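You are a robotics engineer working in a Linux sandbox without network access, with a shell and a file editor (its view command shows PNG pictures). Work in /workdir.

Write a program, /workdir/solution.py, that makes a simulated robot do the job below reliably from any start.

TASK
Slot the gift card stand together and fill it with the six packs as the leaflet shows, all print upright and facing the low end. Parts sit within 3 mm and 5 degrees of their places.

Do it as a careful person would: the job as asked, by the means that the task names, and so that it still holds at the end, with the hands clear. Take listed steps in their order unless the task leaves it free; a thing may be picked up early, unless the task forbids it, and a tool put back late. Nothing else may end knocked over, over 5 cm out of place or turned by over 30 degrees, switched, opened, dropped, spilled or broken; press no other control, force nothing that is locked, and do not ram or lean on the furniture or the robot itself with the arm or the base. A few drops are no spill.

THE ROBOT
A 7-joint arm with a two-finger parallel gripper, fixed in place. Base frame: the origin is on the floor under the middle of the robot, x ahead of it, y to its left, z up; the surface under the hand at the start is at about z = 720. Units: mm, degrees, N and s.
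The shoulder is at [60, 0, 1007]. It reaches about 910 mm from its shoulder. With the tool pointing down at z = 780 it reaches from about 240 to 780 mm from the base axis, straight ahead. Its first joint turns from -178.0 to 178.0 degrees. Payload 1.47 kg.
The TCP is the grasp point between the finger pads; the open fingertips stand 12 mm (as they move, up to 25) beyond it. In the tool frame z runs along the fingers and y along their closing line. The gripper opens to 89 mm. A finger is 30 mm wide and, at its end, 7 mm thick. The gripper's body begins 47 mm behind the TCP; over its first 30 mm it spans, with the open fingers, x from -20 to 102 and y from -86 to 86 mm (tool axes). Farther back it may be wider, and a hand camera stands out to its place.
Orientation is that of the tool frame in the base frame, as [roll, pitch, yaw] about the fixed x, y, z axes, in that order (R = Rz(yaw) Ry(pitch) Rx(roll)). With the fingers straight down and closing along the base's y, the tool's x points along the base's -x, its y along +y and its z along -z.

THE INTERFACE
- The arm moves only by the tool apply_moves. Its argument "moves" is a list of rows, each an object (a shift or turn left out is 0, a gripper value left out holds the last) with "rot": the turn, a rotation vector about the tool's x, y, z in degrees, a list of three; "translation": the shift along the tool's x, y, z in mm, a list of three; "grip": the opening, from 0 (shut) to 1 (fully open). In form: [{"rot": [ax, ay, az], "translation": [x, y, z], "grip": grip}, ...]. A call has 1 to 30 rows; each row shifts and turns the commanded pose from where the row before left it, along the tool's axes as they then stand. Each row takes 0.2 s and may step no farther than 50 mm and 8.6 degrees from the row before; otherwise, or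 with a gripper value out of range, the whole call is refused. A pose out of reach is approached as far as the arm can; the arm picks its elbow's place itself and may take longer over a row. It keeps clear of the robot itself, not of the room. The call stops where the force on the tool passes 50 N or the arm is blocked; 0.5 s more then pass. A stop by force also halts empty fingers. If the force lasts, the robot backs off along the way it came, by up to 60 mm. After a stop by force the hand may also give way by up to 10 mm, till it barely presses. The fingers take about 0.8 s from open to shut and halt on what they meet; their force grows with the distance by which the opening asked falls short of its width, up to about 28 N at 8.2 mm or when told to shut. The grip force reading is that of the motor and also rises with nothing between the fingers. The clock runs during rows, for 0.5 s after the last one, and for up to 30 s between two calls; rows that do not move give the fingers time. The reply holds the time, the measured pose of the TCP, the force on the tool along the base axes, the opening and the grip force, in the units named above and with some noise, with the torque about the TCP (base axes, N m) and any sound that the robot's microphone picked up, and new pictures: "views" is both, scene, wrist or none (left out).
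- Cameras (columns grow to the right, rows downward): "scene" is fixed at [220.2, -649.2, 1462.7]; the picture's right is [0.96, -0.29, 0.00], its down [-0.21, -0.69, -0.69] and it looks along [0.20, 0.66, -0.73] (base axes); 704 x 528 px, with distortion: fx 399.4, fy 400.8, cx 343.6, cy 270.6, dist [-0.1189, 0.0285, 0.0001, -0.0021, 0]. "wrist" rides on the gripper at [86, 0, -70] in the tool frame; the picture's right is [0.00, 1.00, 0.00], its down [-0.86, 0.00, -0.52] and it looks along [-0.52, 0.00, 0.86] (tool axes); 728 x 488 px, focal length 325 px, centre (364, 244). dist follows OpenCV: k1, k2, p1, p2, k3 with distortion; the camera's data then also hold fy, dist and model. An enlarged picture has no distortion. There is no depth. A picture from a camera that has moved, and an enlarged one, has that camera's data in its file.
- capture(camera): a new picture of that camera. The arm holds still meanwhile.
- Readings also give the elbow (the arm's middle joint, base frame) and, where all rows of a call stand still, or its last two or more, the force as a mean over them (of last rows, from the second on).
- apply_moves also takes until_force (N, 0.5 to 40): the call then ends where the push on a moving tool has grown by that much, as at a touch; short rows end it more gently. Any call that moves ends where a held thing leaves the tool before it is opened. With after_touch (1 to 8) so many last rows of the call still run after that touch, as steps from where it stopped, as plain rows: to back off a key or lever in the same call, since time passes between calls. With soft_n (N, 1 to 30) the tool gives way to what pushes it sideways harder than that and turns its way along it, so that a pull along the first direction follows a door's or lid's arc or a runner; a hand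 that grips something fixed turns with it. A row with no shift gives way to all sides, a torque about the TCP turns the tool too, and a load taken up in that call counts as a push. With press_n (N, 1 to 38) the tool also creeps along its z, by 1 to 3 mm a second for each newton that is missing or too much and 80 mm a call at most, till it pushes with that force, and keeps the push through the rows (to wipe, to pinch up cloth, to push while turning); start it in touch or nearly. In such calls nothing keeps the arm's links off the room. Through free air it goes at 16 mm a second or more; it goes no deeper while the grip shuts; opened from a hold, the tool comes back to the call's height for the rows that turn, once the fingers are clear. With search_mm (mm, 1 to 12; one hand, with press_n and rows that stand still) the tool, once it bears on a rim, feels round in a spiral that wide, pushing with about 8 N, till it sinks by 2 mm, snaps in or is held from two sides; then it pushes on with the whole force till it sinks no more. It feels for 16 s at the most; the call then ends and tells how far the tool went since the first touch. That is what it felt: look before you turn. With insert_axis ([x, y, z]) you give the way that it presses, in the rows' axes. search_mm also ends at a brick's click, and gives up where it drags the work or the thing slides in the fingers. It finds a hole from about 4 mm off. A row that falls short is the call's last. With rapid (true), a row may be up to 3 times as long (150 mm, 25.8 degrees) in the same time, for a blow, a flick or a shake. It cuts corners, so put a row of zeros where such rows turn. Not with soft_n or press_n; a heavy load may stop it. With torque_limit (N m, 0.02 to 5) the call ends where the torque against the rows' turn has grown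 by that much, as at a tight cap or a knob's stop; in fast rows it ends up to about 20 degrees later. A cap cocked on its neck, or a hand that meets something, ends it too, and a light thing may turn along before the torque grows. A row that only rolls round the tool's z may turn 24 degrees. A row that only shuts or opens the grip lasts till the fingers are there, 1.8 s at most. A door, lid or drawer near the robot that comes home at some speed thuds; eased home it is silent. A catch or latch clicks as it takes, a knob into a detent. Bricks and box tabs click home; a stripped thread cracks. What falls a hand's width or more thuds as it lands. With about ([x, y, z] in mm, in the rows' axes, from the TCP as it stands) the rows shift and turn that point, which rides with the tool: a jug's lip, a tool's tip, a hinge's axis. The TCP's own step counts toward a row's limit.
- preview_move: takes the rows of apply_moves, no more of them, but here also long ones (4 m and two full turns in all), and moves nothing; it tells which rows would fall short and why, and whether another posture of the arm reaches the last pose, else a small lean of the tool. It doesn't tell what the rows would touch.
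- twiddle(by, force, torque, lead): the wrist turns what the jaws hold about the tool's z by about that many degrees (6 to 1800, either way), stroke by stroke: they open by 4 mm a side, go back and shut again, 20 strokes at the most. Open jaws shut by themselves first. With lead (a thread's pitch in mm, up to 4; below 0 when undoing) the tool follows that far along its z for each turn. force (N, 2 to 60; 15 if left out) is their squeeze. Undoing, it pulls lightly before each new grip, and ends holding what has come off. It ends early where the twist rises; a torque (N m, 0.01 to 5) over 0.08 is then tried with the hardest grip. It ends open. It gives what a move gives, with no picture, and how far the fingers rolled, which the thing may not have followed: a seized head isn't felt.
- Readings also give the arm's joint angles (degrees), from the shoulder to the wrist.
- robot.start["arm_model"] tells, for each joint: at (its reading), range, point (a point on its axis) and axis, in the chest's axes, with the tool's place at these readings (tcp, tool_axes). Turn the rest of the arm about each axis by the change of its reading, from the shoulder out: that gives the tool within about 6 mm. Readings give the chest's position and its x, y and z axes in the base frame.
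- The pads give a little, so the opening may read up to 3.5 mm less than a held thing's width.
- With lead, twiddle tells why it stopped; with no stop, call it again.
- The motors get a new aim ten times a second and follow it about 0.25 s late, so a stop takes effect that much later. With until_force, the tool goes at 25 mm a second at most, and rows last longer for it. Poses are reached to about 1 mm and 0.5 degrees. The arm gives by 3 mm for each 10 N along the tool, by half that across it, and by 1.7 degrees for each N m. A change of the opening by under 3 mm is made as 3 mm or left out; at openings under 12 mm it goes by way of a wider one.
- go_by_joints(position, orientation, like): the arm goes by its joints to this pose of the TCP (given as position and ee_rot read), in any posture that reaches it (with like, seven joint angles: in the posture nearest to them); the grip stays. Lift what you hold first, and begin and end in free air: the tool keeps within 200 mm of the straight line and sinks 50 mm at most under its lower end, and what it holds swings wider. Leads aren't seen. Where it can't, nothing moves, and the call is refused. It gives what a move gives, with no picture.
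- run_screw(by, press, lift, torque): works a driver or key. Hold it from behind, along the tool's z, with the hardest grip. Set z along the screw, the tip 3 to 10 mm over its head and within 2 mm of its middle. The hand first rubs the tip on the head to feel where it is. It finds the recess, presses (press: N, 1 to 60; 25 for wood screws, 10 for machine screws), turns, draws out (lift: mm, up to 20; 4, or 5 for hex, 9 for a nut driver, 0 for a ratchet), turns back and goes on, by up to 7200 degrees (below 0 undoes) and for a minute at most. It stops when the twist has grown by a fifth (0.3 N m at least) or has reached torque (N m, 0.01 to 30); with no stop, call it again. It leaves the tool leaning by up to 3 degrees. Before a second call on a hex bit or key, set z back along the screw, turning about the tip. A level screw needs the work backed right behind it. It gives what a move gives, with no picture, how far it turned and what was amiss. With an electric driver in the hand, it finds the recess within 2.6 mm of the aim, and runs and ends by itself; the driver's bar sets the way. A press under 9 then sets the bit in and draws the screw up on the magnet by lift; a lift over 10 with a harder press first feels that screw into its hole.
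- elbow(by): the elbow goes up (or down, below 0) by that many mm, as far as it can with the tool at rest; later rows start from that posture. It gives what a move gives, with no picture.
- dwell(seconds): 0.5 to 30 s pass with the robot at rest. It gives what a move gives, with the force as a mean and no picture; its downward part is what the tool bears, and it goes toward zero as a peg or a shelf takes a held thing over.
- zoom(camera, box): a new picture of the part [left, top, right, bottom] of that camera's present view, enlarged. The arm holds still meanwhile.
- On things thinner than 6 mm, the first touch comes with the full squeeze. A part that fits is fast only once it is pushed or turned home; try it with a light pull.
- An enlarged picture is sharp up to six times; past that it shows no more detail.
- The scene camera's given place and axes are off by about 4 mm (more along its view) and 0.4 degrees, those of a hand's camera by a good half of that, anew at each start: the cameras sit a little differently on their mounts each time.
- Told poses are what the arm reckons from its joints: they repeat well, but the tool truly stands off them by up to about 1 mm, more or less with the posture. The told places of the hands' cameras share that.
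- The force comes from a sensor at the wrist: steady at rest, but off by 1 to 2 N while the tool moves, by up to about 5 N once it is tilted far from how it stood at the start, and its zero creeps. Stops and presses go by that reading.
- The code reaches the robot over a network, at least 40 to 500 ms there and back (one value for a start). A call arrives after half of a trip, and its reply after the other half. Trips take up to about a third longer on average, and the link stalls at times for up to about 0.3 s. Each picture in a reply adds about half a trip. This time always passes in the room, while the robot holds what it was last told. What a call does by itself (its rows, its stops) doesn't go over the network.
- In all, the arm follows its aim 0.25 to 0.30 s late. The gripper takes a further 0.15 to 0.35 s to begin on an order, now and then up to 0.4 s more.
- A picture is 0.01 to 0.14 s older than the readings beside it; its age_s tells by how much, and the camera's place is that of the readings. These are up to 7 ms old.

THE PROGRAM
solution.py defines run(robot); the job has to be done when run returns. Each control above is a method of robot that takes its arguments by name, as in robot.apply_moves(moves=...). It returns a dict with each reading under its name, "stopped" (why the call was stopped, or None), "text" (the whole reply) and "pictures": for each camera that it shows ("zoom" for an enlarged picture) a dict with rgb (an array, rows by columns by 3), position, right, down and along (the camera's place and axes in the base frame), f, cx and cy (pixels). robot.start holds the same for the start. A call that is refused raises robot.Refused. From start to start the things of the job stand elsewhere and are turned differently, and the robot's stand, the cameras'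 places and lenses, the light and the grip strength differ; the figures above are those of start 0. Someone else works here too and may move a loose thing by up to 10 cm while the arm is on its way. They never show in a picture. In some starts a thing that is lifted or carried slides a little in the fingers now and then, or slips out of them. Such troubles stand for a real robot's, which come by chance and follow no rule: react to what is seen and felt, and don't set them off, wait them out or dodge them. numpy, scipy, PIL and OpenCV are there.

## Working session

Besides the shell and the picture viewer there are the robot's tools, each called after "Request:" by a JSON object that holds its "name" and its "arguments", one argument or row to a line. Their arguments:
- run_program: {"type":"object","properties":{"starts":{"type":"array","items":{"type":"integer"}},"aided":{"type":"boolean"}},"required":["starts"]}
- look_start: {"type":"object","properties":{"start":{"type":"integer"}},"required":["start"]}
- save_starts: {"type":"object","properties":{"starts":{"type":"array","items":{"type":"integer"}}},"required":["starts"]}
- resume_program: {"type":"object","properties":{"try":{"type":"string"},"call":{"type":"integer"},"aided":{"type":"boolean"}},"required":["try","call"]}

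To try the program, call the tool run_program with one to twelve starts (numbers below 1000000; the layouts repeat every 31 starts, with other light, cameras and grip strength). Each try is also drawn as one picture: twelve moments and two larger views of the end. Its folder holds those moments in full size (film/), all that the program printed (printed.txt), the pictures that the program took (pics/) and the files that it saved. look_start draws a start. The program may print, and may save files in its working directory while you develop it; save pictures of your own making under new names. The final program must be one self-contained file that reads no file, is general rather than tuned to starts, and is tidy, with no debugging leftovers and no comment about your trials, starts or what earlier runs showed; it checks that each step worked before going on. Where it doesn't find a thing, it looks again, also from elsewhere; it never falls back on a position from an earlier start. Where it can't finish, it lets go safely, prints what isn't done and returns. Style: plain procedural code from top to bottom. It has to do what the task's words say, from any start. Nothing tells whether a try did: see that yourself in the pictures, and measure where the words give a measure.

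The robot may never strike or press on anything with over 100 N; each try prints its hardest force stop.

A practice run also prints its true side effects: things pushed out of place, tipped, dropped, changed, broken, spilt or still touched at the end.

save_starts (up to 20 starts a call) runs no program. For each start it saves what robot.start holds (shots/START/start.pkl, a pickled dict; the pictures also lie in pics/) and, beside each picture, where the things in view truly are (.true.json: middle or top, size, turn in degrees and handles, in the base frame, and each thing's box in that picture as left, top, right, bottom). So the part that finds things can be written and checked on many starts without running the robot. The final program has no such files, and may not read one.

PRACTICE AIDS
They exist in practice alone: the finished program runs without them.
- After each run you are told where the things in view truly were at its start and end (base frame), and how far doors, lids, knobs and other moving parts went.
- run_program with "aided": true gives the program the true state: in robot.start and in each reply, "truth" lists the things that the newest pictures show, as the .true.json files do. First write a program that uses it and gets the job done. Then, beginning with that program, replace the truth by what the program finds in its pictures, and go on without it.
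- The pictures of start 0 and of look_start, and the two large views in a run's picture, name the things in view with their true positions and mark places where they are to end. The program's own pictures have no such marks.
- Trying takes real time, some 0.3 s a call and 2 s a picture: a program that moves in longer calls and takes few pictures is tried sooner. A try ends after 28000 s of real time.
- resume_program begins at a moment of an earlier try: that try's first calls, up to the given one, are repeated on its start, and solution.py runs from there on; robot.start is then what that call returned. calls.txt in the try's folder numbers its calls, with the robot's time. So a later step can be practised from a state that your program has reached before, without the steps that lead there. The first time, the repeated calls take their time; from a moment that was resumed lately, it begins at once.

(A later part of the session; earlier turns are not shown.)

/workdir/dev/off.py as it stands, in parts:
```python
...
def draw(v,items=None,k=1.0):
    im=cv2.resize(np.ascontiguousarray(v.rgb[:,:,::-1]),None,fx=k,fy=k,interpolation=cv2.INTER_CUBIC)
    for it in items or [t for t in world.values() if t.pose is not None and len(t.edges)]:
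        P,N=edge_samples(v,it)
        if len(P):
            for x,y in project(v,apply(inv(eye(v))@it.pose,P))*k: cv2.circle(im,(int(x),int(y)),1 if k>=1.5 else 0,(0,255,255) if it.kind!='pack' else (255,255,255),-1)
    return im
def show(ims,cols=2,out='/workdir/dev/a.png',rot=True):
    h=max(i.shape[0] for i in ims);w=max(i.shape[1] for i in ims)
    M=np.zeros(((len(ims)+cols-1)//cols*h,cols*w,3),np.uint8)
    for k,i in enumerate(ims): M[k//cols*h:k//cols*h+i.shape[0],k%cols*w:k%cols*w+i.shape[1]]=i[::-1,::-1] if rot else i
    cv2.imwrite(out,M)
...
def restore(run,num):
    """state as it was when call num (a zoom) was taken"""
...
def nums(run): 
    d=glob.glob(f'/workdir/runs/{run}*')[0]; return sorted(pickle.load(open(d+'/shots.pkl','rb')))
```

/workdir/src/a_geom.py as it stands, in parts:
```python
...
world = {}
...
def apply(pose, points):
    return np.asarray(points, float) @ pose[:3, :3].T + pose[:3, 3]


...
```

Request:
{"name": "run_program", "arguments": {
  "starts": [0,10,9,18,20,24],
  "aided": true
}}

```text
start 0: the program ran to its end; ended at 790 s after 326 calls; force stops 0; side effects: none; picture: runs/017_start0/film.png
truly, at the start (base frame, mm): stepped side panel middle [470.0, -305.0, 789.0], turned -90.0 degrees; stepped side panel middle [470.0, -351.0, 789.0], turned -90.0 degrees; low front panel middle [470.0, -397.0, 747.0], turned 180.0 degrees; divider panel middle [470.0, -443.0, 761.0], turned 180.0 degrees; divider panel middle [470.0, -489.0, 761.0], turned 180.0 degrees; tall header panel middle [470.0, -535.0, 805.0], turned 180.0 degrees; gift card pack middle [659.0, -30.0, 771.0], turned 141.0 degrees; gift card pack middle [624.0, 38.0, 771.0], turned -131.0 degrees; gift card pack middle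 [410.0, 159.0, 771.0], turned -117.0 degrees; gift card pack middle [703.0, -162.0, 734.0], turned -134.0 degrees; gift card pack middle [390.0, 17.0, 771.0], turned 81.0 degrees; gift card pack middle [545.0, -1.0, 771.0], turned 82.0 degrees
truly, at the end (base frame, mm): stepped side panel middle [510.0, -101.0, 797.0], turned -90.0 degrees; stepped side panel middle [510.0, -249.0, 797.0], turned -90.0 degrees; low front panel middle [470.0, -175.0, 763.0], turned -90.0 degrees; divider panel middle [497.0, -175.0, 777.0], turned -90.0 degrees; divider panel middle [523.0, -176.0, 805.0], turned 90.0 degrees; tall header panel middle [549.0, -175.0, 877.0], turned -90.0 degrees; gift card pack middle [483.0, -136.0, 787.0], turned -90.0 degrees; gift card pack middle [482.0, -215.0, 787.0], turned -89.0 degrees; gift card pack middle [508.0, -134.0, 815.0], turned -90.0 degrees; gift card pack middle [509.0, -216.0, 815.0], turned -90.0 degrees; gift card pack middle [534.0, -136.0, 843.0], turned -90.0 degrees; gift card pack middle [535.0, -216.0, 843.0], turned -90.0 degrees; stepped stand base middle [510.0, -175.0, 771.0], turned -90.0 degrees; card stand kit board middle [510.0, -175.0, 732.0], turned -90.0 degrees
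The stand is built and filled.
real 760 {'apply_moves': 601, 'go_by_joints': 1, 'zoom': 70, 'elbow': 4}

start 10: the program ran to its end; ended at 690 s after 311 calls; force stops 0; side effects: none; picture: runs/017_start10/film.png
truly, at the start (base frame, mm): stepped side panel middle [654.0, 152.0, 789.0], turned -45.0 degrees; stepped side panel middle [687.0, 119.0, 789.0], turned -45.0 degrees; low front panel middle [719.0, 87.0, 747.0], turned -135.0 degrees; divider panel middle [752.0, 54.0, 761.0], turned -135.0 degrees; divider panel middle [784.0, 22.0, 761.0], turned -135.0 degrees; tall header panel middle [817.0, -11.0, 805.0], turned -135.0 degrees; gift card pack middle [492.0, 391.0, 771.0], turned -128.0 degrees; gift card pack middle [615.0, 414.0, 771.0], turned -47.0 degrees; gift card pack middle [337.0, 349.0, 771.0], turned -122.0 degrees; gift card pack middle [420.0, 612.0, 771.0], turned -134.0 degrees; gift card pack middle [399.0, 336.0, 771.0], turned -143.0 degrees; gift card pack middle [542.0, 532.0, 771.0], turned 91.0 degrees
truly, at the end (base frame, mm): stepped side panel middle [538.0, 325.0, 797.0], turned -45.0 degrees; stepped side panel middle [642.0, 220.0, 797.0], turned -45.0 degrees; low front panel middle [563.0, 245.0, 763.0], turned -45.0 degrees; divider panel middle [581.0, 262.0, 777.0], turned 134.0 degrees; divider panel middle [599.0, 281.0, 805.0], turned 134.0 degrees; tall header panel middle [617.0, 300.0, 877.0], turned -46.0 degrees; gift card pack middle [296.0, 426.0, 771.0], turned -45.0 degrees; gift card pack middle [615.0, 414.0, 771.0], turned -47.0 degrees; gift card pack middle [363.0, 355.0, 771.0], turned -45.0 degrees; gift card pack middle [420.0, 612.0, 771.0], turned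 -134.0 degrees; gift card pack middle [495.0, 391.0, 738.0], turned 120.0 degrees; gift card pack middle [542.0, 532.0, 771.0], turned 91.0 degrees; stepped stand base middle [591.0, 272.0, 771.0], turned -45.0 degrees; card stand kit board middle [591.0, 272.0, 732.0], turned -45.0 degrees
Not in place: purple, teal, orange, green, red, blue
real 719 {'apply_moves': 556, 'go_by_joints': 2, 'zoom': 62, 'elbow': 1}

start 9: the program ran to its end; ended at 774 s after 342 calls; force stops 0; side effects: none; picture: runs/017_start9/film.png
truly, at the start (base frame, mm): stepped side panel middle [619.0, 187.0, 789.0], turned -45.0 degrees; stepped side panel middle [651.0, 155.0, 789.0], turned -45.0 degrees; low front panel middle [684.0, 122.0, 747.0], turned -135.0 degrees; divider panel middle [716.0, 90.0, 761.0], turned -135.0 degrees; divider panel middle [749.0, 57.0, 761.0], turned -135.0 degrees; tall header panel middle [781.0, 25.0, 805.0], turned -135.0 degrees; gift card pack middle [641.0, 513.0, 729.0], turned 137.0 degrees; gift card pack middle [466.0, 415.0, 771.0], turned 29.0 degrees; gift card pack middle [416.0, 267.0, 771.0], turned 163.0 degrees; gift card pack middle [530.0, 510.0, 771.0], turned 84.0 degrees; gift card pack middle [284.0, 386.0, 771.0], turned 172.0 degrees; gift card pack middle [353.0, 653.0, 762.0], turned 61.0 degrees
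truly, at the end (base frame, mm): stepped side panel middle [496.0, 366.0, 797.0], turned -45.0 degrees; stepped side panel middle [649.0, 212.0, 748.0], turned -45.0 degrees; low front panel middle [684.0, 122.0, 747.0], turned -135.0 degrees; divider panel middle [716.0, 90.0, 761.0], turned -135.0 degrees; divider panel middle [749.0, 57.0, 761.0], turned -135.0 degrees; tall header panel middle [578.0, 333.0, 893.0], turned -45.0 degrees; gift card pack middle [753.0, 250.0, 738.0], turned 180.0 degrees; gift card pack middle [466.0, 415.0, 771.0], turned 29.0 degrees; gift card pack middle [416.0, 267.0, 771.0], turned 163.0 degrees; gift card pack middle [530.0, 510.0, 771.0], turned 84.0 degrees; gift card pack middle [284.0, 386.0, 771.0], turned 172.0 degrees; gift card pack middle [353.0, 653.0, 762.0], turned 61.0 degrees; stepped stand base middle [555.0, 308.0, 771.0], turned -45.0 degrees; card stand kit board middle [555.0, 308.0, 732.0], turned -45.0 degrees
Not in place: left side, right side, header, back divider, front divider, front, purple, teal, orange, green, red, blue
real 771 {'apply_moves': 562, 'go_by_joints': 2, 'zoom': 87, 'elbow': 3}

start 18: the program ran to its end; ended at 1239 s after 466 calls; force stops 0; side effects: none; picture: runs/017_start18/film.png
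truly, at the start (base frame, mm): stepped side panel middle [513.0, 223.0, 789.0], turned -45.0 degrees; stepped side panel middle [545.0, 190.0, 789.0], turned -45.0 degrees; low front panel middle [578.0, 158.0, 747.0], turned -135.0 degrees; divider panel middle [610.0, 125.0, 761.0], turned -135.0 degrees; divider panel middle [643.0, 92.0, 761.0], turned -135.0 degrees; tall header panel middle [675.0, 60.0, 805.0], turned -135.0 degrees; gift card pack middle [429.0, 518.0, 771.0], turned 64.0 degrees; gift card pack middle [353.0, 481.0, 771.0], turned -126.0 degrees; gift card pack middle [269.0, 386.0, 771.0], turned -57.0 degrees; gift card pack middle [231.0, 725.0, 729.0], turned 84.0 degrees; gift card pack middle [335.0, 266.0, 771.0], turned 37.0 degrees; gift card pack middle [412.0, 674.0, 729.0], turned -64.0 degrees; stepped stand base middle [449.0, 343.0, 771.0], turned -45.0 degrees; card stand kit board middle [449.0, 343.0, 732.0], turned -45.0 degrees
truly, at the end (base frame, mm): stepped side panel middle [380.0, 388.0, 797.0], turned -40.0 degrees; stepped side panel middle [494.0, 293.0, 797.0], turned -40.0 degrees; low front panel middle [412.0, 310.0, 763.0], turned -40.0 degrees; divider panel middle [429.0, 330.0, 777.0], turned -39.0 degrees; divider panel middle [445.0, 351.0, 805.0], turned -39.0 degrees; tall header panel middle [462.0, 370.0, 877.0], turned -39.0 degrees; gift card pack middle [390.0, 346.0, 787.0], turned -40.0 degrees; gift card pack middle [450.0, 293.0, 787.0], turned -40.0 degrees; gift card pack middle [407.0, 365.0, 815.0], turned -38.0 degrees; gift card pack middle [468.0, 315.0, 815.0], turned -40.0 degrees; gift card pack middle [424.0, 385.0, 843.0], turned -39.0 degrees; gift card pack middle [485.0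, 334.0, 843.0], turned -39.0 degrees; stepped stand base middle [438.0, 341.0, 771.0], turned -40.0 degrees; card stand kit board middle [449.0, 343.0, 732.0], turned -45.0 degrees
truly, parts that move: embossing roller carrier plate slides from 0 (shut) to 250 (open) mm: 0 at the start, 0 to 0 on the way, 0 at the end
The stand is built and filled.
real 1213 {'apply_moves': 982, 'go_by_joints': 2, 'zoom': 104, 'elbow': 3}

start 20: the program ran to its end; ended at 991 s after 397 calls; force stops 0; side effects: none; picture: runs/017_start20/film.png
truly, at the start (base frame, mm): stepped side panel middle [470.0, -305.0, 789.0], turned -90.0 degrees; stepped side panel middle [470.0, -351.0, 789.0], turned -90.0 degrees; low front panel middle [470.0, -397.0, 747.0], turned -180.0 degrees; divider panel middle [470.0, -443.0, 761.0], turned -180.0 degrees; divider panel middle [470.0, -489.0, 761.0], turned -180.0 degrees; tall header panel middle [470.0, -535.0, 805.0], turned -180.0 degrees; gift card pack middle [642.0, 27.0, 771.0], turned -158.0 degrees; gift card pack middle [704.0, 141.0, 729.0], turned -26.0 degrees; gift card pack middle [387.0, 48.0, 771.0], turned -174.0 degrees; gift card pack middle [624.0, -93.0, 771.0], turned 95.0 degrees; gift card pack middle [388.0, -87.0, 771.0], turned -112.0 degrees; gift card pack middle [647.0, 183.0, 771.0], turned -27.0 degrees; stepped stand base middle [510.0, -175.0, 771.0], turned -90.0 degrees; card stand kit board middle [510.0, -175.0, 732.0], turned -90.0 degrees
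truly, at the end (base frame, mm): stepped side panel middle [509.0, -101.0, 797.0], turned -90.0 degrees; stepped side panel middle [509.0, -249.0, 797.0], turned -90.0 degrees; low front panel middle [470.0, -175.0, 763.0], turned -90.0 degrees; divider panel middle [496.0, -175.0, 777.0], turned -90.0 degrees; divider panel middle [522.0, -175.0, 805.0], turned 90.0 degrees; tall header panel middle [549.0, -176.0, 877.0], turned -90.0 degrees; gift card pack middle [482.0, -136.0, 787.0], turned -89.0 degrees; gift card pack middle [704.0, 141.0, 729.0], turned -26.0 degrees; gift card pack middle [508.0, -135.0, 815.0], turned -90.0 degrees; gift card pack middle [508.0, -215.0, 815.0], turned -90.0 degrees; gift card pack middle [534.0, -136.0, 843.0], turned -90.0 degrees; gift card pack middle [533.0, -217.0, 843.0], turned -90.0 degrees; stepped stand base middle [510.0, -175.0, 771.0], turned -90.0 degrees; card stand kit board middle [510.0, -175.0, 732.0], turned -90.0 degrees
Not in place: blue
real 963 {'apply_moves': 773, 'go_by_joints': 4, 'zoom': 91, 'elbow': 8}

start 24: the program ran to its end; ended at 528 s after 221 calls; force stops 0; side effects: none; picture: runs/017_start24/film.png
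truly, at the start (base frame, mm): stepped side panel middle [513.0, 293.0, 789.0], turned -45.0 degrees; stepped side panel middle [545.0, 261.0, 789.0], turned -45.0 degrees; low front panel middle [578.0, 228.0, 747.0], turned -135.0 degrees; divider panel middle [610.0, 196.0, 761.0], turned -135.0 degrees; divider panel middle [643.0, 163.0, 761.0], turned -135.0 degrees; tall header panel middle [675.0, 131.0, 805.0], turned -135.0 degrees; gift card pack middle [306.0, 511.0, 771.0], turned 33.0 degrees; gift card pack middle [552.0, 589.0, 734.0], turned 177.0 degrees; gift card pack middle [142.0, 556.0, 771.0], turned 130.0 degrees; gift card pack middle [282.0, 646.0, 771.0], turned 4.0 degrees; gift card pack middle [273.0, 409.0, 771.0], turned 35.0 degrees; gift card pack middle [478.0, 567.0, 771.0], turned -49.0 degrees
truly, at the end (base frame, mm): stepped side panel middle [396.0, 466.0, 797.0], turned -45.0 degrees; stepped side panel middle [502.0, 362.0, 797.0], turned -45.0 degrees; low front panel middle [577.0, 229.0, 747.0], turned -135.0 degrees; divider panel middle [601.0, 225.0, 759.0], turned -135.0 degrees; divider panel middle [458.0, 423.0, 805.0], turned -45.0 degrees; tall header panel middle [477.0, 442.0, 877.0], turned -44.0 degrees; gift card pack middle [306.0, 511.0, 771.0], turned 33.0 degrees; gift card pack middle [378.0, 596.0, 738.0], turned 45.0 degrees; gift card pack middle [142.0, 556.0, 771.0], turned 130.0 degrees; gift card pack middle [282.0, 646.0, 771.0], turned 4.0 degrees; gift card pack middle [273.0, 409.0, 771.0], turned 35.0 degrees; gift card pack middle [209.0, 510.0, 771.0], turned 0.0 degrees; stepped stand base middle [449.0, 414.0, 771.0], turned -45.0 degrees; card stand kit board middle [449.0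, 414.0, 732.0], turned -45.0 degrees
Not in place: front divider, front, purple, teal, orange, green, red, blue
real 597 {'apply_moves': 431, 'go_by_joints': 2, 'zoom': 70}
```

```bash
cd /workdir; cat > dev/lg.sh <<'E'
#!/bin/bash
# compact log: lg.sh run [from-call] [to-call]
awk -v a=${2:-0} -v b=${3:-9999} '{n=$2; if ($1 ~ /^#/) n=$1; sub("#","",n); if (n+0>=a && n+0<=b || $0 !~ /#/) print}' /workdir/runs/$1/log.txt | grep -vE "^ *[0-9.]+ #[0-9]+   (base 0.[6-9]|hover|released)" | sed -E 's/apply_moves: stopped in row ([0-9]+): the force on the tool changed.*/touch r\1/; s/ +/ /g; s/, /,/g; s/-0\.0([],])/0\1/g; s/\.0([],])/\1/g' | cut -c1-${W:-150}
E
chmod +x dev/lg.sh; dev/lg.sh 017_start10 170 | grep -vE "hold 0.[6-9].* \[-?[01](\.[0-9])?,-?[01](\.[0-9])?,-?[01](\.[0-9])?\] \["
```

```text
 371.0 #171 down e[-0.1,-0.2,0.8] r[0,-0.1,0.2] F[0.3,-0.3,1] T[0.04,0.18,0.04] w4.0 
 371.0 #172 above 6.13
 381.1 #176 placed front divider 0.86 [0.9,0.1,0.1] [-0.1,0.1,-0.1]
 381.1 #176 PART front w4 z[-0.64,0,-0.77] cam[-0.8,0,0.6] plumb40
 389.8 #179 standoff 0.85 [0.6,0,0] [-0.2,0,-0.1]
 396.7 #182 gripped 4.00 26.00
 399.2 #183 NO ROUTE
 417.2 #192 down e[-0.6,0,1.2] r[-0.2,0.4,-0.2] F[0,-0.6,2.2] T[0.06,0.01,-0.04] w4.0 
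 417.2 #193 above 4.86
 427.5 #197 placed front 0.86 [-0.5,0.2,0.2] [0,0,-0.2]
 427.5 #197 PART purple w58 z[0,0.21,-0.98] cam[0,-1,-0.2] plumb12
 433.3 #200 standoff 0.86 [0.4,0.7,-0.5] [-0.2,0.1,0.1]
 433.3 #200 print purple [1 0.39 nan nan] 0 True
 441.1 #203 gripped 58.00 22.20
 #205 apply_moves: heard: thud | stopped in row 19: the held thing left the tool; the commanded pose is now the measured one
 457.0 #208 LOST purple F[0.4,-0.6,0.3] T[0.11,0.04,0.02] w49.2 
 487.5 #218 refind purple 0.84 [-136.4,-30.6,51.5] [-22.4,28.3,27.7]
 487.5 #218 print purple [0 0 nan nan] 2 False
 487.5 #218 PART purple None
 487.5 #218 ASIDE purple None None
 487.5 #218 ASIDE red w18 z[0,0,-1] cam[1,0,0] plumb0 [-320,-100,42.5] [0,0,0]
 494.9 #221 standoff 0.87 [0.2,0.2,-0.4] [0.4,-0.2,0.4]
 494.9 #221 print red [nan nan nan nan] 0 True
 502.6 #224 gripped 18.00 23.40
 #229 touch r12
 514.4 #229 set down e[-0.2,0.5,2.6] r[-0.1,-0.2,-0.1] F[0.3,-1.1,1] T[0.11,0.06,0.03] w18.0 STOP
 518.6 #231 PART purple None
 518.6 #231 ASIDE purple w18 z[-0.71,0,-0.71] cam[0.7,0,-0.7] plumb18 [-180,0,42.5] [0,0,-45]
 529.3 #235 standoff 0.14 [-4.5,1.8,3.3] [3,-4.5,-3.5]
 547.7 #243 refind purple 0.88 [-152.6,17,8.5] [15.8,119.2,119.6]
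 547.7 #243 print purple [nan nan 0 0] 0 False
 547.7 #243 PART purple None
 547.7 #243 ASIDE purple None None
 547.7 #243 ASIDE orange w58 z[0,0,-1] cam[0,-1,0] plumb0 [-220,-100,42.5] [0,0,0]
 562.4 #247 standoff 0.78 [-0.2,0.7,-0.7] [0.2,0.1,0]
 562.4 #247 print orange [1 0.58 nan nan] 0 True
 570.1 #250 gripped 58.00 21.70
 581.9 #255 set down e[-1,0.7,-0.7] r[-0.3,-0.1,0] F[-0.4,-1.3,2.3] T[0.06,0,0] w58.0 
 586.1 #257 PART purple None
 586.1 #257 ASIDE purple None None
 586.1 #257 ASIDE orange w58 z[0,0,-1] cam[0,-1,0] plumb0 [-220,-100,42.5] [0,0,0]
 590.2 #260 standoff 0.74 [-1.6,0.5,-1.9] [-0.1,0.1,0.1]
 590.2 #260 print orange [1 0.54 nan nan] 0 True
 598.0 #263 gripped 58.00 21.70
 606.8 #268 set down e[-0.7,-0.2,-0.8] r[-0.1,0.1,0] F[0.1,-0.7,-0.1] T[0.11,0.03,0.01] w58.0 
 611.2 #270 PART purple None
 611.2 #270 ASIDE purple None None
 611.2 #270 ASIDE orange w58 z[0,0,-1] cam[0,-1,0] plumb0 [-220,-100,42.5] [0,0,0]
 615.7 #273 standoff 0.73 [-1,-0.6,-0.9] [0.1,0.2,-0.2]
 615.7 #273 print orange [1 0.53 nan nan] 0 True
 623.5 #276 gripped 58.00 21.30
 632.5 #281 set down e[0.5,0.3,-0.6] r[0.2,0.1,-0.2] F[0.1,-0.9,-0.1] T[0.13,0.02,0.02] w58.0 
 636.7 #283 PART purple None
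 636.7 #283 ASIDE purple None None
 636.7 #283 ASIDE orange w58 z[0,0,-1] cam[0,-1,0] plumb0 [-220,-100,42.5] [0,0,0]
 641.0 #286 standoff 0.72 [-0.1,0.3,-0.9] [0.2,0.3,0]
 641.0 #286 print orange [1 0.53 nan nan] 0 True
 648.8 #289 gripped 58.00 21.70
 657.5 #294 set down e[0,0.1,-0.5] r[-0.1,-0.4,0.1] F[0.4,-0.5,0.8] T[0.09,0.01,0.02] w58.0 
 661.7 #296 PART purple None
 661.7 #296 ASIDE purple None None
 661.7 #296 ASIDE orange w58 z[0,0,-1] cam[0,-1,0] plumb0 [-220,-100,42.5] [0,0,0]
 666.1 #299 standoff 0.71 [0.2,-0.6,-0.9] [0.1,0.2,0]
 666.1 #299 print orange [1 0.52 nan nan] 0 True
 673.9 #302 gripped 58.00 22.10
 682.9 #307 set down e[-0.2,-0.2,-0.3] r[-0.1,-0.2,0.3] F[0.3,-0.8,0] T[0.11,0.04,0.01] w58.0 
 689.9 #311 placed left side 0.67 [0.4,0,0.2] [-0.2,0.1,0]
 689.9 #311 placed right side 0.65 [-0.4,-0.3,0.1] [-0.3,0,0.1]
 689.9 #311 placed header 0.85 [-0.5,0,0.2] [0,-0.1,-0.5]
 689.9 #311 placed back divider 0.87 [0.1,0,0.2] [0,-0.2,-0.4]
 689.9 #311 placed front divider 0.82 [0,0.1,0.2] [-0.1,0,-0.4]
 689.9 #311 placed front 0.86 [-0.4,0.3,0.4] [0,0.1,-0.3]
```

```bash
cd /workdir && dev/lg.sh 017_start9 18 | grep -vE "hold 0.[6-9].* \[-?[01](\.[0-9])?,-?[01](\.[0-9])?,-?[01](\.[0-9])?\] \[" | head -120
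```

```text
 61.1 #29 left side 0.51 [129.4,-39.3,0] [0.1,0.1,90.1]
 61.1 #29 right side 0.50 [175.4,-39.1,0] [0,0,89.9]
 61.1 #29 front 0.67 [222.1,-39.4,0] [0.5,-0.5,-90.1]
 61.1 #29 front divider 0.65 [267.9,-39,0] [0.2,-0.2,-90]
 61.1 #29 back divider 0.64 [313.8,-38.7,0] [0,0,-90]
 61.1 #29 header 0.72 [360.1,-38.6,0] [0.1,-0.1,-90]
 61.1 #29 leaflet 0.66 [-228 257 -3] [0.1 -0.1 7.1]
 61.1 #29 purple 0.75
 61.1 #29 teal 0.72
 61.1 #29 orange 0.70
 61.1 #29 green 0.78
 61.1 #29 red 0.89
 61.1 #29 blue 0.83
 61.1 #29 print purple [nan nan nan nan] 0 False
 61.1 #29 purple [-247.8,-135.6,43] [-0.2,-0.2,36.9]
 61.1 #29 print teal [1 0.43 nan nan] 0 True
 61.1 #29 teal [-388,101.7,33.1] [0.3,-0.2,106.7]
 61.1 #29 print orange [0 0 1 0.62] 2 True
 61.1 #29 orange [-70.7,-126.2,43] [0.6,-0.1,-151.9]
 61.1 #29 print green [nan nan 0 0] 0 False
 61.1 #29 green [-161.5,126,41.7] [-0.2,-0.1,128.4]
 61.1 #29 print red [nan nan 0 0] 0 False
 61.1 #29 red [-85.2,206.4,-0.1] [89.4,1.2,1.4]
 61.1 #29 print blue [1 0.29 0 0] 0 True
 61.1 #29 blue [-139.5,13.6,42.5] [-0.1,-0.2,74.5]
 61.1 #29 ASIDE red w58 z[0,-0.97,-0.26] cam[0,0.3,-1] plumb14 [180,100,9] [84.9,35.2,35.2]
 88.0 #32 standoff 0.94 [-0.5,-0.8,0.7] [0.4,0.1,-0.1]
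 88.0 #32 print red [nan nan 0 0] 0 False
 95.6 #35 gripped 58.10 16.60
 107.3 #40 set down e[0.7,0.1,-0.6] r[-0.1,0.1,-0.3] F[0.1,-0.3,1.1] T[0.05,-0.05,-0.02] w58.1 
 111.4 #42 PART left side w4 z[0,0,-1] cam[-1,0,0] plumb0
 127.2 #46 standoff 0.84 [0.7,0.5,0] [-0.1,0,-0.1]
 134.1 #49 gripped 4.00 26.40
 149.4 #59 down e[-0.3,0.2,0.6] r[-0.3,0.1,-0.2] F[-0.4,-1,0.6] T[0.11,-0.08,0.04] w4.0 
 149.4 #60 above 0.79
 157.1 #64 placed left side 0.58 [0.3,-0.2,0.1] [-0.2,0,0.1]
 157.1 #64 PART right side w4 z[0,0,-1] cam[-1,0,0] plumb0
 161.7 #67 standoff 0.81 [0.6,0.4,-0.1] [-0.1,0,0]
 168.6 #70 gripped 4.00 26.10
 182.6 #80 down e[0.1,0,0.2] r[0,0.1,-0.1] F[-0.8,-0.9,0.1] T[0.13,-0.15,0] w4.0 
 182.6 #81 above 0.80
 190.0 #85 placed left side 0.55 [0.2,-0.1,0.3] [-0.1,0.1,0.1]
 190.0 #85 placed right side 0.63 [0.1,0.2,0.2] [-0.2,0.1,-0.2]
 190.0 #85 PART header w4 z[-0.26,0,-0.97] cam[1,0,-0.3] plumb15
 195.1 #88 standoff 0.82 [-0.6,-0.8,0.1] [-0.1,0,0]
 202.0 #91 gripped 4.00 25.50
 #101 touch r18
 219.1 #101 down e[1.2,-0.2,32.6] r[0.2,0.3,-0.2] F[0,-0.4,0.4] T[0.13,-0.25,-0.01] w4.0 STOP
 219.1 #102 above 41.78
 #109 touch r15
 231.1 #109 down e[-0.1,0.3,41.1] r[0.2,0,-0.2] F[0.6,-0.8,0.5] T[0.11,-0.09,-0.03] w4.0 STOP
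 231.1 #110 above 40.92
 #117 touch r15
 242.5 #117 down e[2.2,-0.5,40.7] r[0.1,-0.2,-0.2] F[-1.1,-0.6,0.6] T[0.04,-0.23,-0.01] w4.0 STOP
 242.5 #118 above 40.82
 #125 touch r16
 254.0 #125 down e[-1,-0.7,40.4] r[0,0.1,-0.2] F[-0.8,-0.9,0.3] T[0.14,-0.18,-0.02] w4.0 STOP
 254.0 #126 above 40.67
 #133 touch r9
 264.3 #133 down e[1.2,1.4,56.7] r[0.1,-0.1,0.3] F[-1,-0.3,0.2] T[0.1,-0.18,-0.01] w4.0 STOP
 264.3 #134 above 56.55
 #141 touch r4
 277.1 #141 set down e[0.2,-0.4,17.2] r[0.2,-0.1,-0.2] F[-0.6,-0.6,0.4] T[0.15,-0.11,-0.02] w4.0 STOP
 281.2 #143 PART header w4 z[-0.26,0,-0.97] cam[1,0,-0.3] plumb15
 283.6 #146 standoff 0.79 [1.2,-0.2,0] [-0.2,0,-0.2]
 290.6 #149 gripped 4.00 25.20
 298.2 #152 hold 0.75 [4.4,0.1,0.5] [0.1,0.1,0]
 #159 touch r16
 308.0 #159 down e[0.1,0.1,40.4] r[-0.2,-0.2,0] F[-0.4,-1,0.7] T[0.09,-0.09,-0.03] w4.0 STOP
 308.0 #160 above 40.45
 #167 touch r15
 319.8 #167 down e[1.1,0.8,40] r[0.1,0.1,-0.4] F[-0.3,-1.1,0.8] T[0.12,-0.19,-0.03] w4.0 STOP
 319.8 #168 above 40.47
 #175 touch r18
 332.1 #175 down e[3.3,-1.7,33.3] r[0.2,0.1,-0.2] F[0.5,-0.5,0.9] T[0.13,-0.23,-0.07] w4.0 STOP
 332.1 #176 above 40.98
 #183 touch r27
 346.3 #183 down e[-0.1,-1.6,14.4] r[0.2,0,-0.2] F[-0.3,-1.1,-0.3] T[0.17,-0.32,0.02] w4.0 STOP
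 346.3 #184 hold 0.78 [2,-0.1,0.7] [-0.1,8.7,0]
 346.3 #184 above 36.51
 #191 touch r25
 361.5 #191 down e[-1,0.2,14.4] r[-0.4,0,0] F[-0.6,-0.6,0.5] T[0.12,-0.11,-0.01] w4.0 STOP
 361.5 #192 above 35.74
 366.6 #193 NO ROUTE
 366.6 #193 LOST header F[-0.6,-0.8,-0.2] T[0.11,-0.13,0] w4.0 
 423.9 #216 refind header 0.18 [8.8,60.4,39.2] [-5.1,9.2,0.7]
 464.3 #230 refind header 0.36 [-18.9,42.2,84.1] [0.7,12.1,-2.6]
 464.3 #230 PART header w4 z[-0.26,0,-0.97] cam[1,0,-0.3] plumb27
 477.1 #234 standoff 0.49 [0,-1.3,0] [0.6,0,1.4]
 #235 apply_moves: out of reach,approached as far as the arm can: row 3 (row 3: the arm is stretched; short by 8.0 mm and 0.0 degrees)
 531.5 #256 refind header 0.16 [5.3,63.4,28.5] [-7.6,10.2,-0.7]
 572.7 #271 refind header 0.27 [-18.6,43.6,78.2] [-1.6,9.4,-3.5]
 612.0 #285 refind header 0.31 [-21.1,42.3,83.3] [-0.2,9.6,-2.4]
 653.0 #300 refind header 0.24 [-17.8,45.8,72.3] [-3.3,8.4,-5.9]
 692.9 #314 refind header 0.27 [-11.3,50.1,64.5] [-2.7,16.2,1.5]
 733.8 #329 refind header 0.34 [-11.6,43.2,80.4] [-22.2,0.6,-178.4]
 739.3 #331 placed left side 0.67 [-0.3,0,0.3] [-8.2,0,0.3]
 739.3 #331 placed right side 0.09 [0,-0.1,0.3] [0.2,0.1,0]
 749.6 #334 placed left side 0.62 [-0.4,0,0.7] [-8.2,0,0.3]
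 749.6 #334 placed right side 0.16 [0,-0.1,0.2] [0.4,0,0.1]
 773.8 #342 refind right side 0.71 [73,1.7,17.8] [69.4,67.5,68.9]
```

```bash
cd /workdir/dev && W=170 ./lg.sh 017_start9 85 112; python3 - <<'E'
from off import *
print([n for n in nums('017_start9') if 84<n<120])
ims=[]
for n in (94,98,102,110):
    v=restore('017_start9',n); ims.append(draw(v,[world[k] for k in ('header','left side','right side')],1.25))
    print(n,[(t['name'][:8],t['centre'],t['yaw'],t.get('tilt')) for t in v.truth if 'side' in t['name'] or 'header' in t['name']], apply(world['header'].pose,(0,0,76)).round(1))
show(ims,2,rot=False)
E
```

```text
 190.0 #85 placed left side 0.55 [0.2,-0.1,0.3] [-0.1,0.1,0.1]
 190.0 #85 placed right side 0.63 [0.1,0.2,0.2] [-0.2,0.1,-0.2]
 190.0 #85 PART header w4 z[-0.26,0,-0.97] cam[1,0,-0.3] plumb15
 195.1 #88 standoff 0.82 [-0.6,-0.8,0.1] [-0.1,0,0]
 202.0 #91 gripped 4.00 25.50
 209.4 #94 hold 0.75 [0.5,0,0.2] [0,-0.3,0]
 211.1 #98 hold 0.75 [0,0,0.2] [0,0.1,0]
 #101 touch r18
 219.1 #101 down e[1.2,-0.2,32.6] r[0.2,0.3,-0.2] F[0,-0.4,0.4] T[0.13,-0.25,-0.01] w4.0 STOP
 219.1 #102 hold 0.77 [1.3,0.1,-0.8] [-0.1,3.9,-0.1]
 219.1 #102 above 41.78
 223.5 #106 hold 0.78 [0,0,-0.1] [0,-0.2,0]
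 #109 touch r15
 231.1 #109 down e[-0.1,0.3,41.1] r[0.2,0,-0.2] F[0.6,-0.8,0.5] T[0.11,-0.09,-0.03] w4.0 STOP
 231.1 #110 hold 0.76 [-0.1,0,-0.3] [0,0,0]
 231.1 #110 above 40.92
[85, 88, 94, 96, 97, 98, 102, 104, 105, 106, 110, 112, 113, 114, 118]
94 [('stepped ', [503.0, 360.0, 797.0], -45.0, 0), ('stepped ', [607.0, 256.0, 797.0], -45.0, 0), ('tall hea', [584.0, 334.0, 955.0], -45.0, 0)] [583.3 335.2 955.6]
98 [('stepped ', [503.0, 360.0, 797.0], -45.0, 0), ('stepped ', [607.0, 256.0, 797.0], -45.0, 0), ('tall hea', [583.0, 335.0, 955.0], -45.0, 0)] [583.2 335.8 955.2]
102 [('stepped ', [496.0, 367.0, 797.0], -45.0, 9), ('stepped ', [605.0, 258.0, 797.0], -45.0, 4), ('tall hea', [582.0, 336.0, 910.0], -45.0, 4)] [583.7 335.6 910.2]
110 [('stepped ', [496.0, 367.0, 797.0], -45.0, 10), ('stepped ', [605.0, 258.0, 797.0], -45.0, 4), ('tall hea', [583.0, 336.0, 917.0], -45.0, 0)] [583.5 336.2 918.5]
```

View /workdir/dev/a.png

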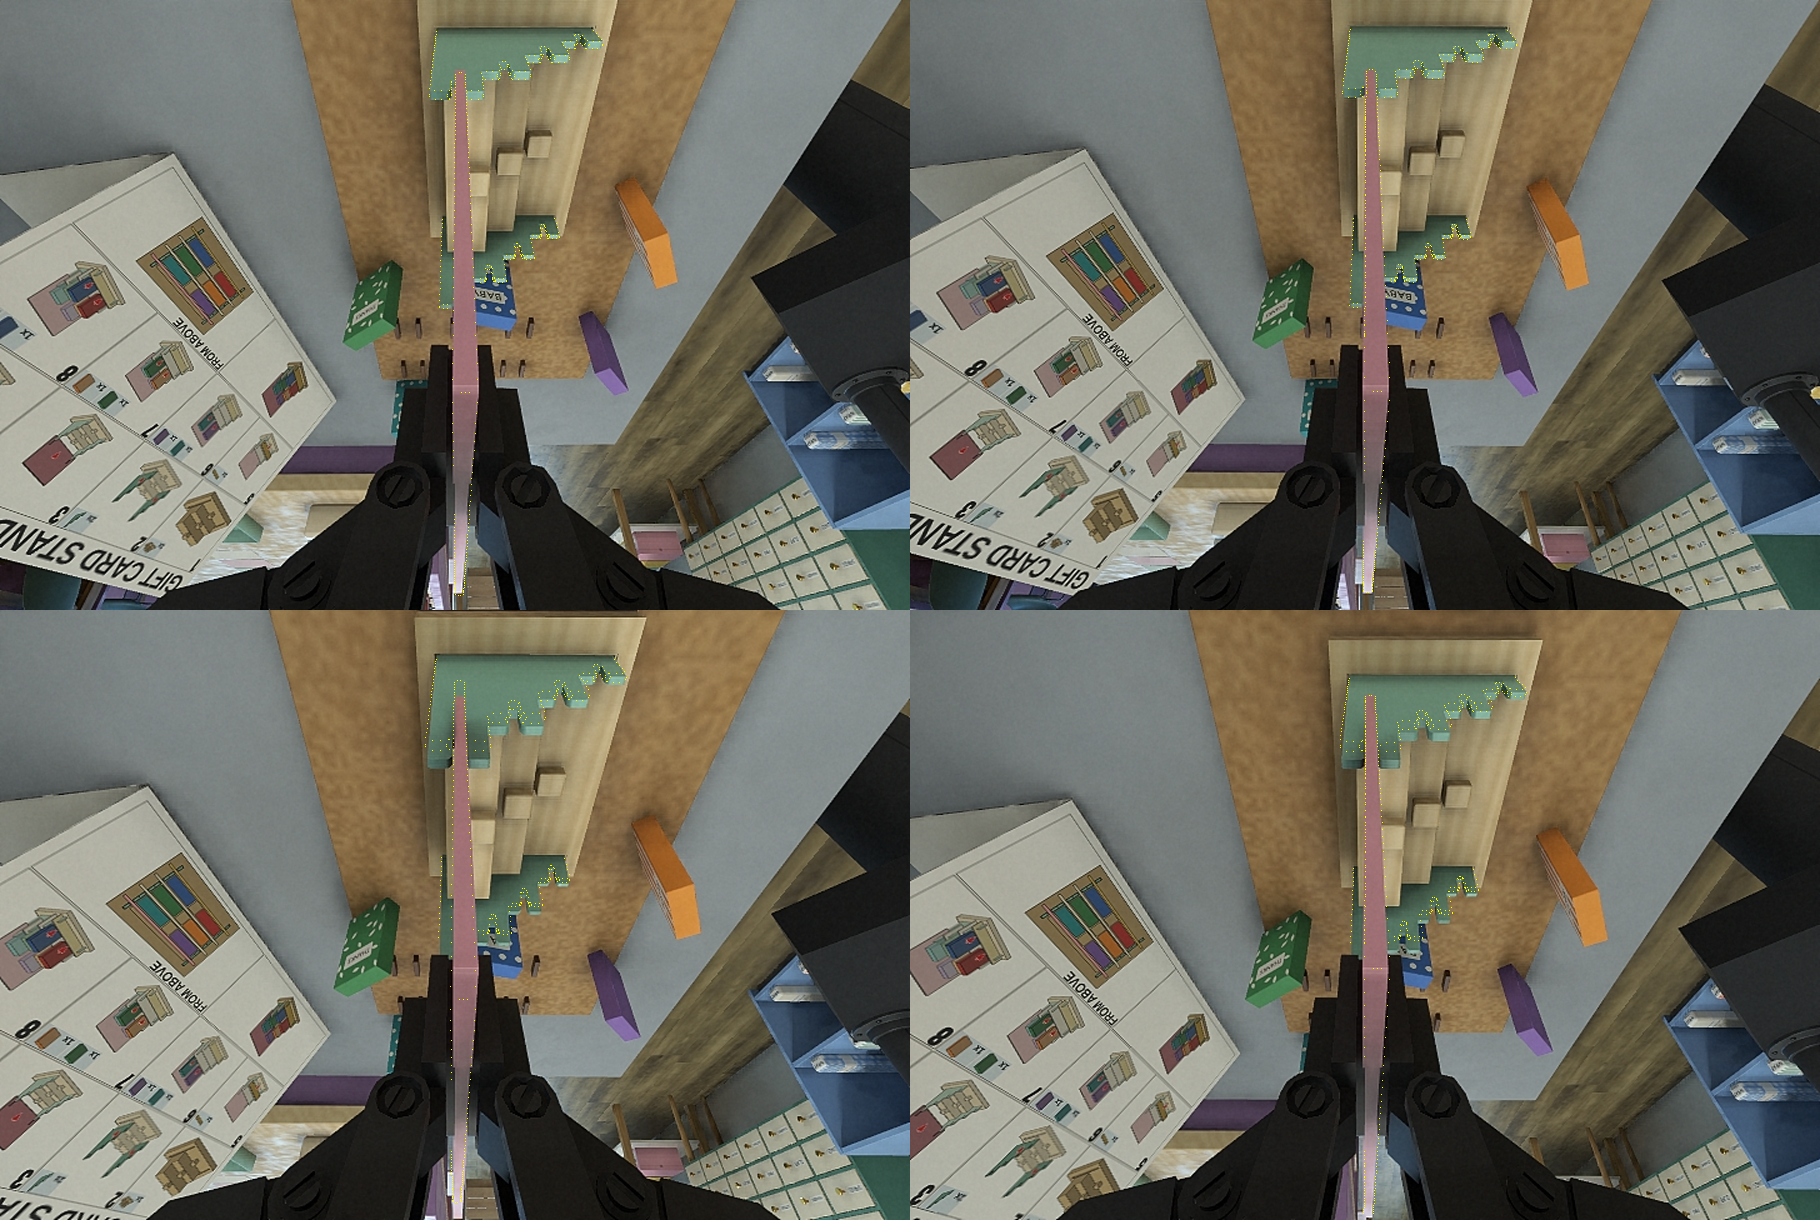

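```bash
cd /workdir && cat > dev/ev.sh <<'E'
#!/bin/bash
# only the unusual lines
/workdir/dev/lg.sh "$@" | grep -vE "hold 0.[6-9].* \[-?[01](\.[0-9])?,-?[01](\.[0-9])?,-?[01](\.[0-9])?\] \[-?[01](\.[0-9])?,-?[01](\.[0-9])?,-?[01](\.[0-9])?\]|standoff 0.[6-9].* \[-?[012](\.[0-9])?,-?[012](\.[0-9])?,-?[012](\.[0-9])?\] \[|gripped (4|58|18)\.[01]|above [0-3]\.|above -|down e\[[^]]*,-?[0-2](\.[0-9])?\] r.* $|placed .* 0.[5-9].* \[-?[01](\.[0-9])?,-?[012](\.[0-9])?,-?[01](\.[0-9])?\] \[-?[01](\.[0-9])?,-?[01](\.[0-9])?,-?[012](\.[0-9])?\]|print .* 0 True|touch r" | sed -E 's/ r\[[^]]*\] F/ F/; s/ T\[[^]]*\]//; s/ z\[[^]]*\] cam\[[^]]*\]//'
E
chmod +x dev/ev.sh; echo 24; dev/ev.sh 017_start24 30; echo 20; dev/ev.sh 017_start20 30
```

```text
24
 129.9 #44 ASIDE blue w58 plumb12 [-180,80,9] [69.3,69.3,69.3]
 147.9 #48 print blue [nan nan 0 0] 0 False
 174.8 #58 PART left side w4 plumb0
 191.0 #64 gripped 3.90 25.90
 209.9 #69 hold 0.73 [0,0,-0.6] [0,-3.5,0.1]
 220.3 #76 down e[-0.3,0.4,8.3] F[0.4,-0.1,0.3] w3.9 STOP
 #77 apply_moves: the tool went since the first touch: [-2.5,-0.9,-5.3] | stopped in row 3: it sank and bears again,or is held from two sides; the com
 235.3 #77 searched e[-1.4,-2.3,3.1] F[-0.2,-0.5,7.3] w3.9 STOP
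 243.3 #82 PART right side w4 plumb0
 265.1 #89 gripped 3.90 26.70
 288.9 #104 PART header w4 plumb15
 303.2 #110 gripped 3.90 26.50
 311.2 #113 hold 0.66 [0.6,0,0.1] [0,-2.6,0]
 326.8 #122 hold 0.79 [2,0,0.6] [0,-1,-0.1]
 335.1 #126 PART back divider w4 plumb62
 353.9 #133 gripped 3.90 25.10
 390.0 #149 PART front divider w4 plumb62
 406.3 #155 gripped 3.90 25.60
 414.3 #158 hold 0.73 [6.8,0.1,-4.5] [-0.2,-5,0.1]
 417.8 #162 hold 0.86 [-1.3,0.1,-3.6] [0,0.9,0]
 426.5 #165 down e[-0.1,-1.1,47.8] F[-0.4,1.2,0.4] w3.9 STOP
 426.5 #166 above 49.15
 430.3 #170 hold 0.80 [3.4,0,-0.2] [0,0.5,0]
 438.8 #173 down e[0.7,-0.6,48.3] F[-0.5,1.2,-0.2] w3.9 STOP
 438.8 #174 hold 0.80 [-3.2,0.1,1.9] [-0.1,-1.1,0.1]
 438.8 #174 above 50.11
 442.6 #178 hold 0.79 [4.4,0,0.1] [0.1,0.5,0]
 450.8 #181 down e[2.2,-1.5,50.1] F[-0.6,1,0.6] w3.9 STOP
 450.8 #182 hold 0.83 [-3.8,0.1,1.3] [0,-0.9,0]
 450.8 #182 above 51.32
 454.6 #186 hold 0.77 [5.3,0,1] [0,0,0]
 462.8 #189 down e[-1,-2,52.7] F[-0.5,0.9,0.9] w3.9 STOP
 462.8 #190 above 53.44
 466.4 #194 hold 0.76 [-4.1,0,0.4] [0,-0.7,0]
 474.8 #197 down e[0,0.8,53] F[-0.6,0.6,0.6] w3.9 STOP
 474.8 #198 above 53.40
 492.4 #206 set down e[-0.3,0.5,21.4] F[0.4,0.2,-0.1] w3.9 STOP
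 497.1 #208 PART front divider w4 plumb62
 500.3 #211 standoff 0.38 [0,3.4,-0.1] [-0.5,0,0.4]
 523.2 #219 refind front divider 0.87 [269,-25.1,16.7] [-51,-50.8,79.3]
 523.2 #219 PART front divider None
20
 74.3 #30 left side 0.50 [128.7,-39.7,0] [0,0,90.1]
 74.3 #30 right side 0.48 [174.7,-40.1,0] [-0.1,-0.1,90]
 74.3 #30 front 0.61 [220.8,-39.9,0] [0.2,-0.2,-89.9]
 74.3 #30 front divider 0.64 [266.9,-40,0] [0.2,-0.2,-89.9]
 74.3 #30 back divider 0.64 [312.7,-40.1,0] [0.1,-0.1,-89.8]
 74.3 #30 header 0.68 [359.4,-39.7,0] [0.3,-0.3,-89.9]
 74.3 #30 leaflet 0.65 [-184 284 -4] [0.1 0.1 15.5]
 74.3 #30 purple 0.73
 74.3 #30 teal 0.68
 74.3 #30 orange 0.75
 74.3 #30 green 0.77
 74.3 #30 red 0.68
 74.3 #30 blue 0.70
 74.3 #30 print purple [nan nan 1 0.47] 2 True
 74.3 #30 purple [-88.7,-121,43] [0.1,-0.3,-21.4]
 74.3 #30 teal [-359.1,138.8,40.6] [0,0.2,64.4]
 74.3 #30 print orange [0 0 1 0.65] 2 True
 74.3 #30 orange [-223.7,-122.1,42.5] [0,0,-84.2]
 74.3 #30 print green [nan nan 0 0] 0 False
 74.3 #30 green [-82.9,115,42.2] [0.2,0.6,-173.5]
 74.3 #30 print red [0 0 1 0.36] 2 True
 74.3 #30 red [-203.2,132.9,41.9] [0.5,0.1,-69.1]
 74.3 #30 print blue [nan nan 0.23 1] 3 True
 74.3 #30 blue [-317.3,195.4,-1.7] [-79.6,-50,50.9]
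 74.3 #30 ASIDE blue None None
 74.3 #30 ASIDE blue None None
 74.3 #30 ASIDE blue None None
 74.3 #30 PART left side w4 plumb0
 134.2 #47 down e[-0.3,0.2,8.3] F[0,-0.3,0.5] w4.0 STOP
 #48 apply_moves: the tool went since the first touch: [-0.7,-2.6,-8.1] | stopped in row 3: it sank and bears again,or is held from two sides; the com
 140.1 #48 searched e[2.2,-0.3,0.2] F[-0.2,-1.1,6.4] w4.0 STOP
 149.7 #53 PART right side w4 plumb0
 171.6 #66 hold 0.68 [-0.1,0,-1.5] [-0.1,-4.3,-0.1]
 189.1 #74 PART header w4 plumb15
 236.9 #96 PART back divider w4 plumb62
 275.0 #108 hold 0.80 [-0.4,0,0.1] [-0.1,-2.7,0]
 305.3 #121 PART front divider w4 plumb62
 365.5 #145 PART front w4 plumb62
 418.2 #166 PART purple None
 418.2 #166 ASIDE purple w58 plumb0 [-180,20,42.5] [0,0,0]
 #174 apply_moves: out of reach,approached as far as the arm can: row 5 (row 5: joint 3,7 at its end (1 is at the shoulder); short by 11.0 mm and 2.0 
 445.8 #178 set down e[0.7,0.4,-0.6] F[-0.1,-0.1,-0.4] w58.0 STOP
 450.4 #180 PART purple None
 450.4 #180 ASIDE purple w58 plumb0 [-180,20,42.5] [0,0,0]
 #188 apply_moves: out of reach,approached as far as the arm can: row 6 (row 6: joint 3,7 at its end (1 is at the shoulder); short by 23.0 mm and 4.0 
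 476.0 #192 set down e[-0.2,-0.9,0.4] F[-0.4,0.2,-0.2] w58.0 STOP
 480.6 #194 PART purple None
 480.6 #194 ASIDE purple w58 plumb0 [-180,20,42.5] [0,0,0]
 #202 apply_moves: out of reach,approached as far as the arm can: row 5 (row 5: joint 3,7 at its end (1 is at the shoulder); short by 11.0 mm and 2.0 
 511.3 #208 PART purple None
 511.3 #208 ASIDE purple w58 plumb1 [-180,20,42.5] [0,0,0]
 #216 apply_moves: out of reach,approached as far as the arm can: row 5 (row 5: joint 3,7 at its end (1 is at the shoulder); short by 11.0 mm and 2.0 
 536.7 #220 set down e[-0.3,-0.1,-0.2] F[-0.8,0.1,0.2] w58.0 STOP
 541.4 #222 PART purple None
 541.4 #222 ASIDE purple w58 plumb1 [-180,20,42.5] [0,0,0]
 #230 apply_moves: out of reach,approached as far as the arm can: row 6 (row 6: joint 3,7 at its end (1 is at the shoulder); short by 23.0 mm and 4.0 
 561.0 #232 hold 0.80 [0,1.3,-2.8] [-1.7,0,0]
 567.0 #234 set down e[0,-0.2,0] F[-0.4,-0.2,-0.1] w58.0 STOP
 571.6 #236 PART purple None
 571.6 #236 ASIDE purple w58 plumb1 [-180,20,42.5] [0,0,0]
 #244 apply_moves: out of reach,approached as far as the arm can: row 4 (row 4: joint 3,7 at its end (1 is at the shoulder); short by 10.0 mm and 2.0 
 590.4 #246 hold 0.79 [-0.2,1.4,-5.5] [-1.3,-0.2,0.3]
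 601.3 #250 PART purple None
 601.3 #250 ASIDE purple w58 plumb1 [-180,20,42.5] [0,0,0]
 #258 apply_moves: out of reach,approached as far as the arm can: row 4 (row 4: joint 3,7 at its end (1 is at the shoulder); short by 24.0 mm and 4.0 
 631.4 #264 PART purple w58 plumb4
 #272 apply_moves: out of reach,approached as far as the arm can: row 2 (row 2: joint 3,7 at its end (1 is at the shoulder); short by 23.0 mm and 1.0 
 685.6 #287 PART teal w58 plumb20
 704.9 #294 gripped 58.40 16.20
 737.0 #308 PART orange w58 plumb20
 789.1 #325 down e[-0.1,0.3,2.8] F[-1.2,-0.7,0.3] w58.0 STOP
 789.1 #326 hold 0.87 [0,-0.1,-2.3] [-1.7,0.2,0]
 797.8 #330 PART green w58 plumb20
 829.1 #341 hold 0.82 [-0.2,2.1,0.5] [-0.8,-0.2,0.1]
 850.6 #351 PART red w58 plumb12
 #360 apply_moves: stopped in row 4: the held thing left the tool; the commanded pose is now the measured one
 893.3 #363 LOST red F[-0.8,-0.4,-0.4] w50.8 
 927.3 #374 refind red 0.75 [-204,132.4,41.8] [0.4,0.2,-68.9]
 927.3 #374 print red [nan nan nan nan] 0 False
 927.3 #374 PART red w58 plumb12
 987.6 #395 PART blue None
 987.6 #395 ASIDE blue None None
```

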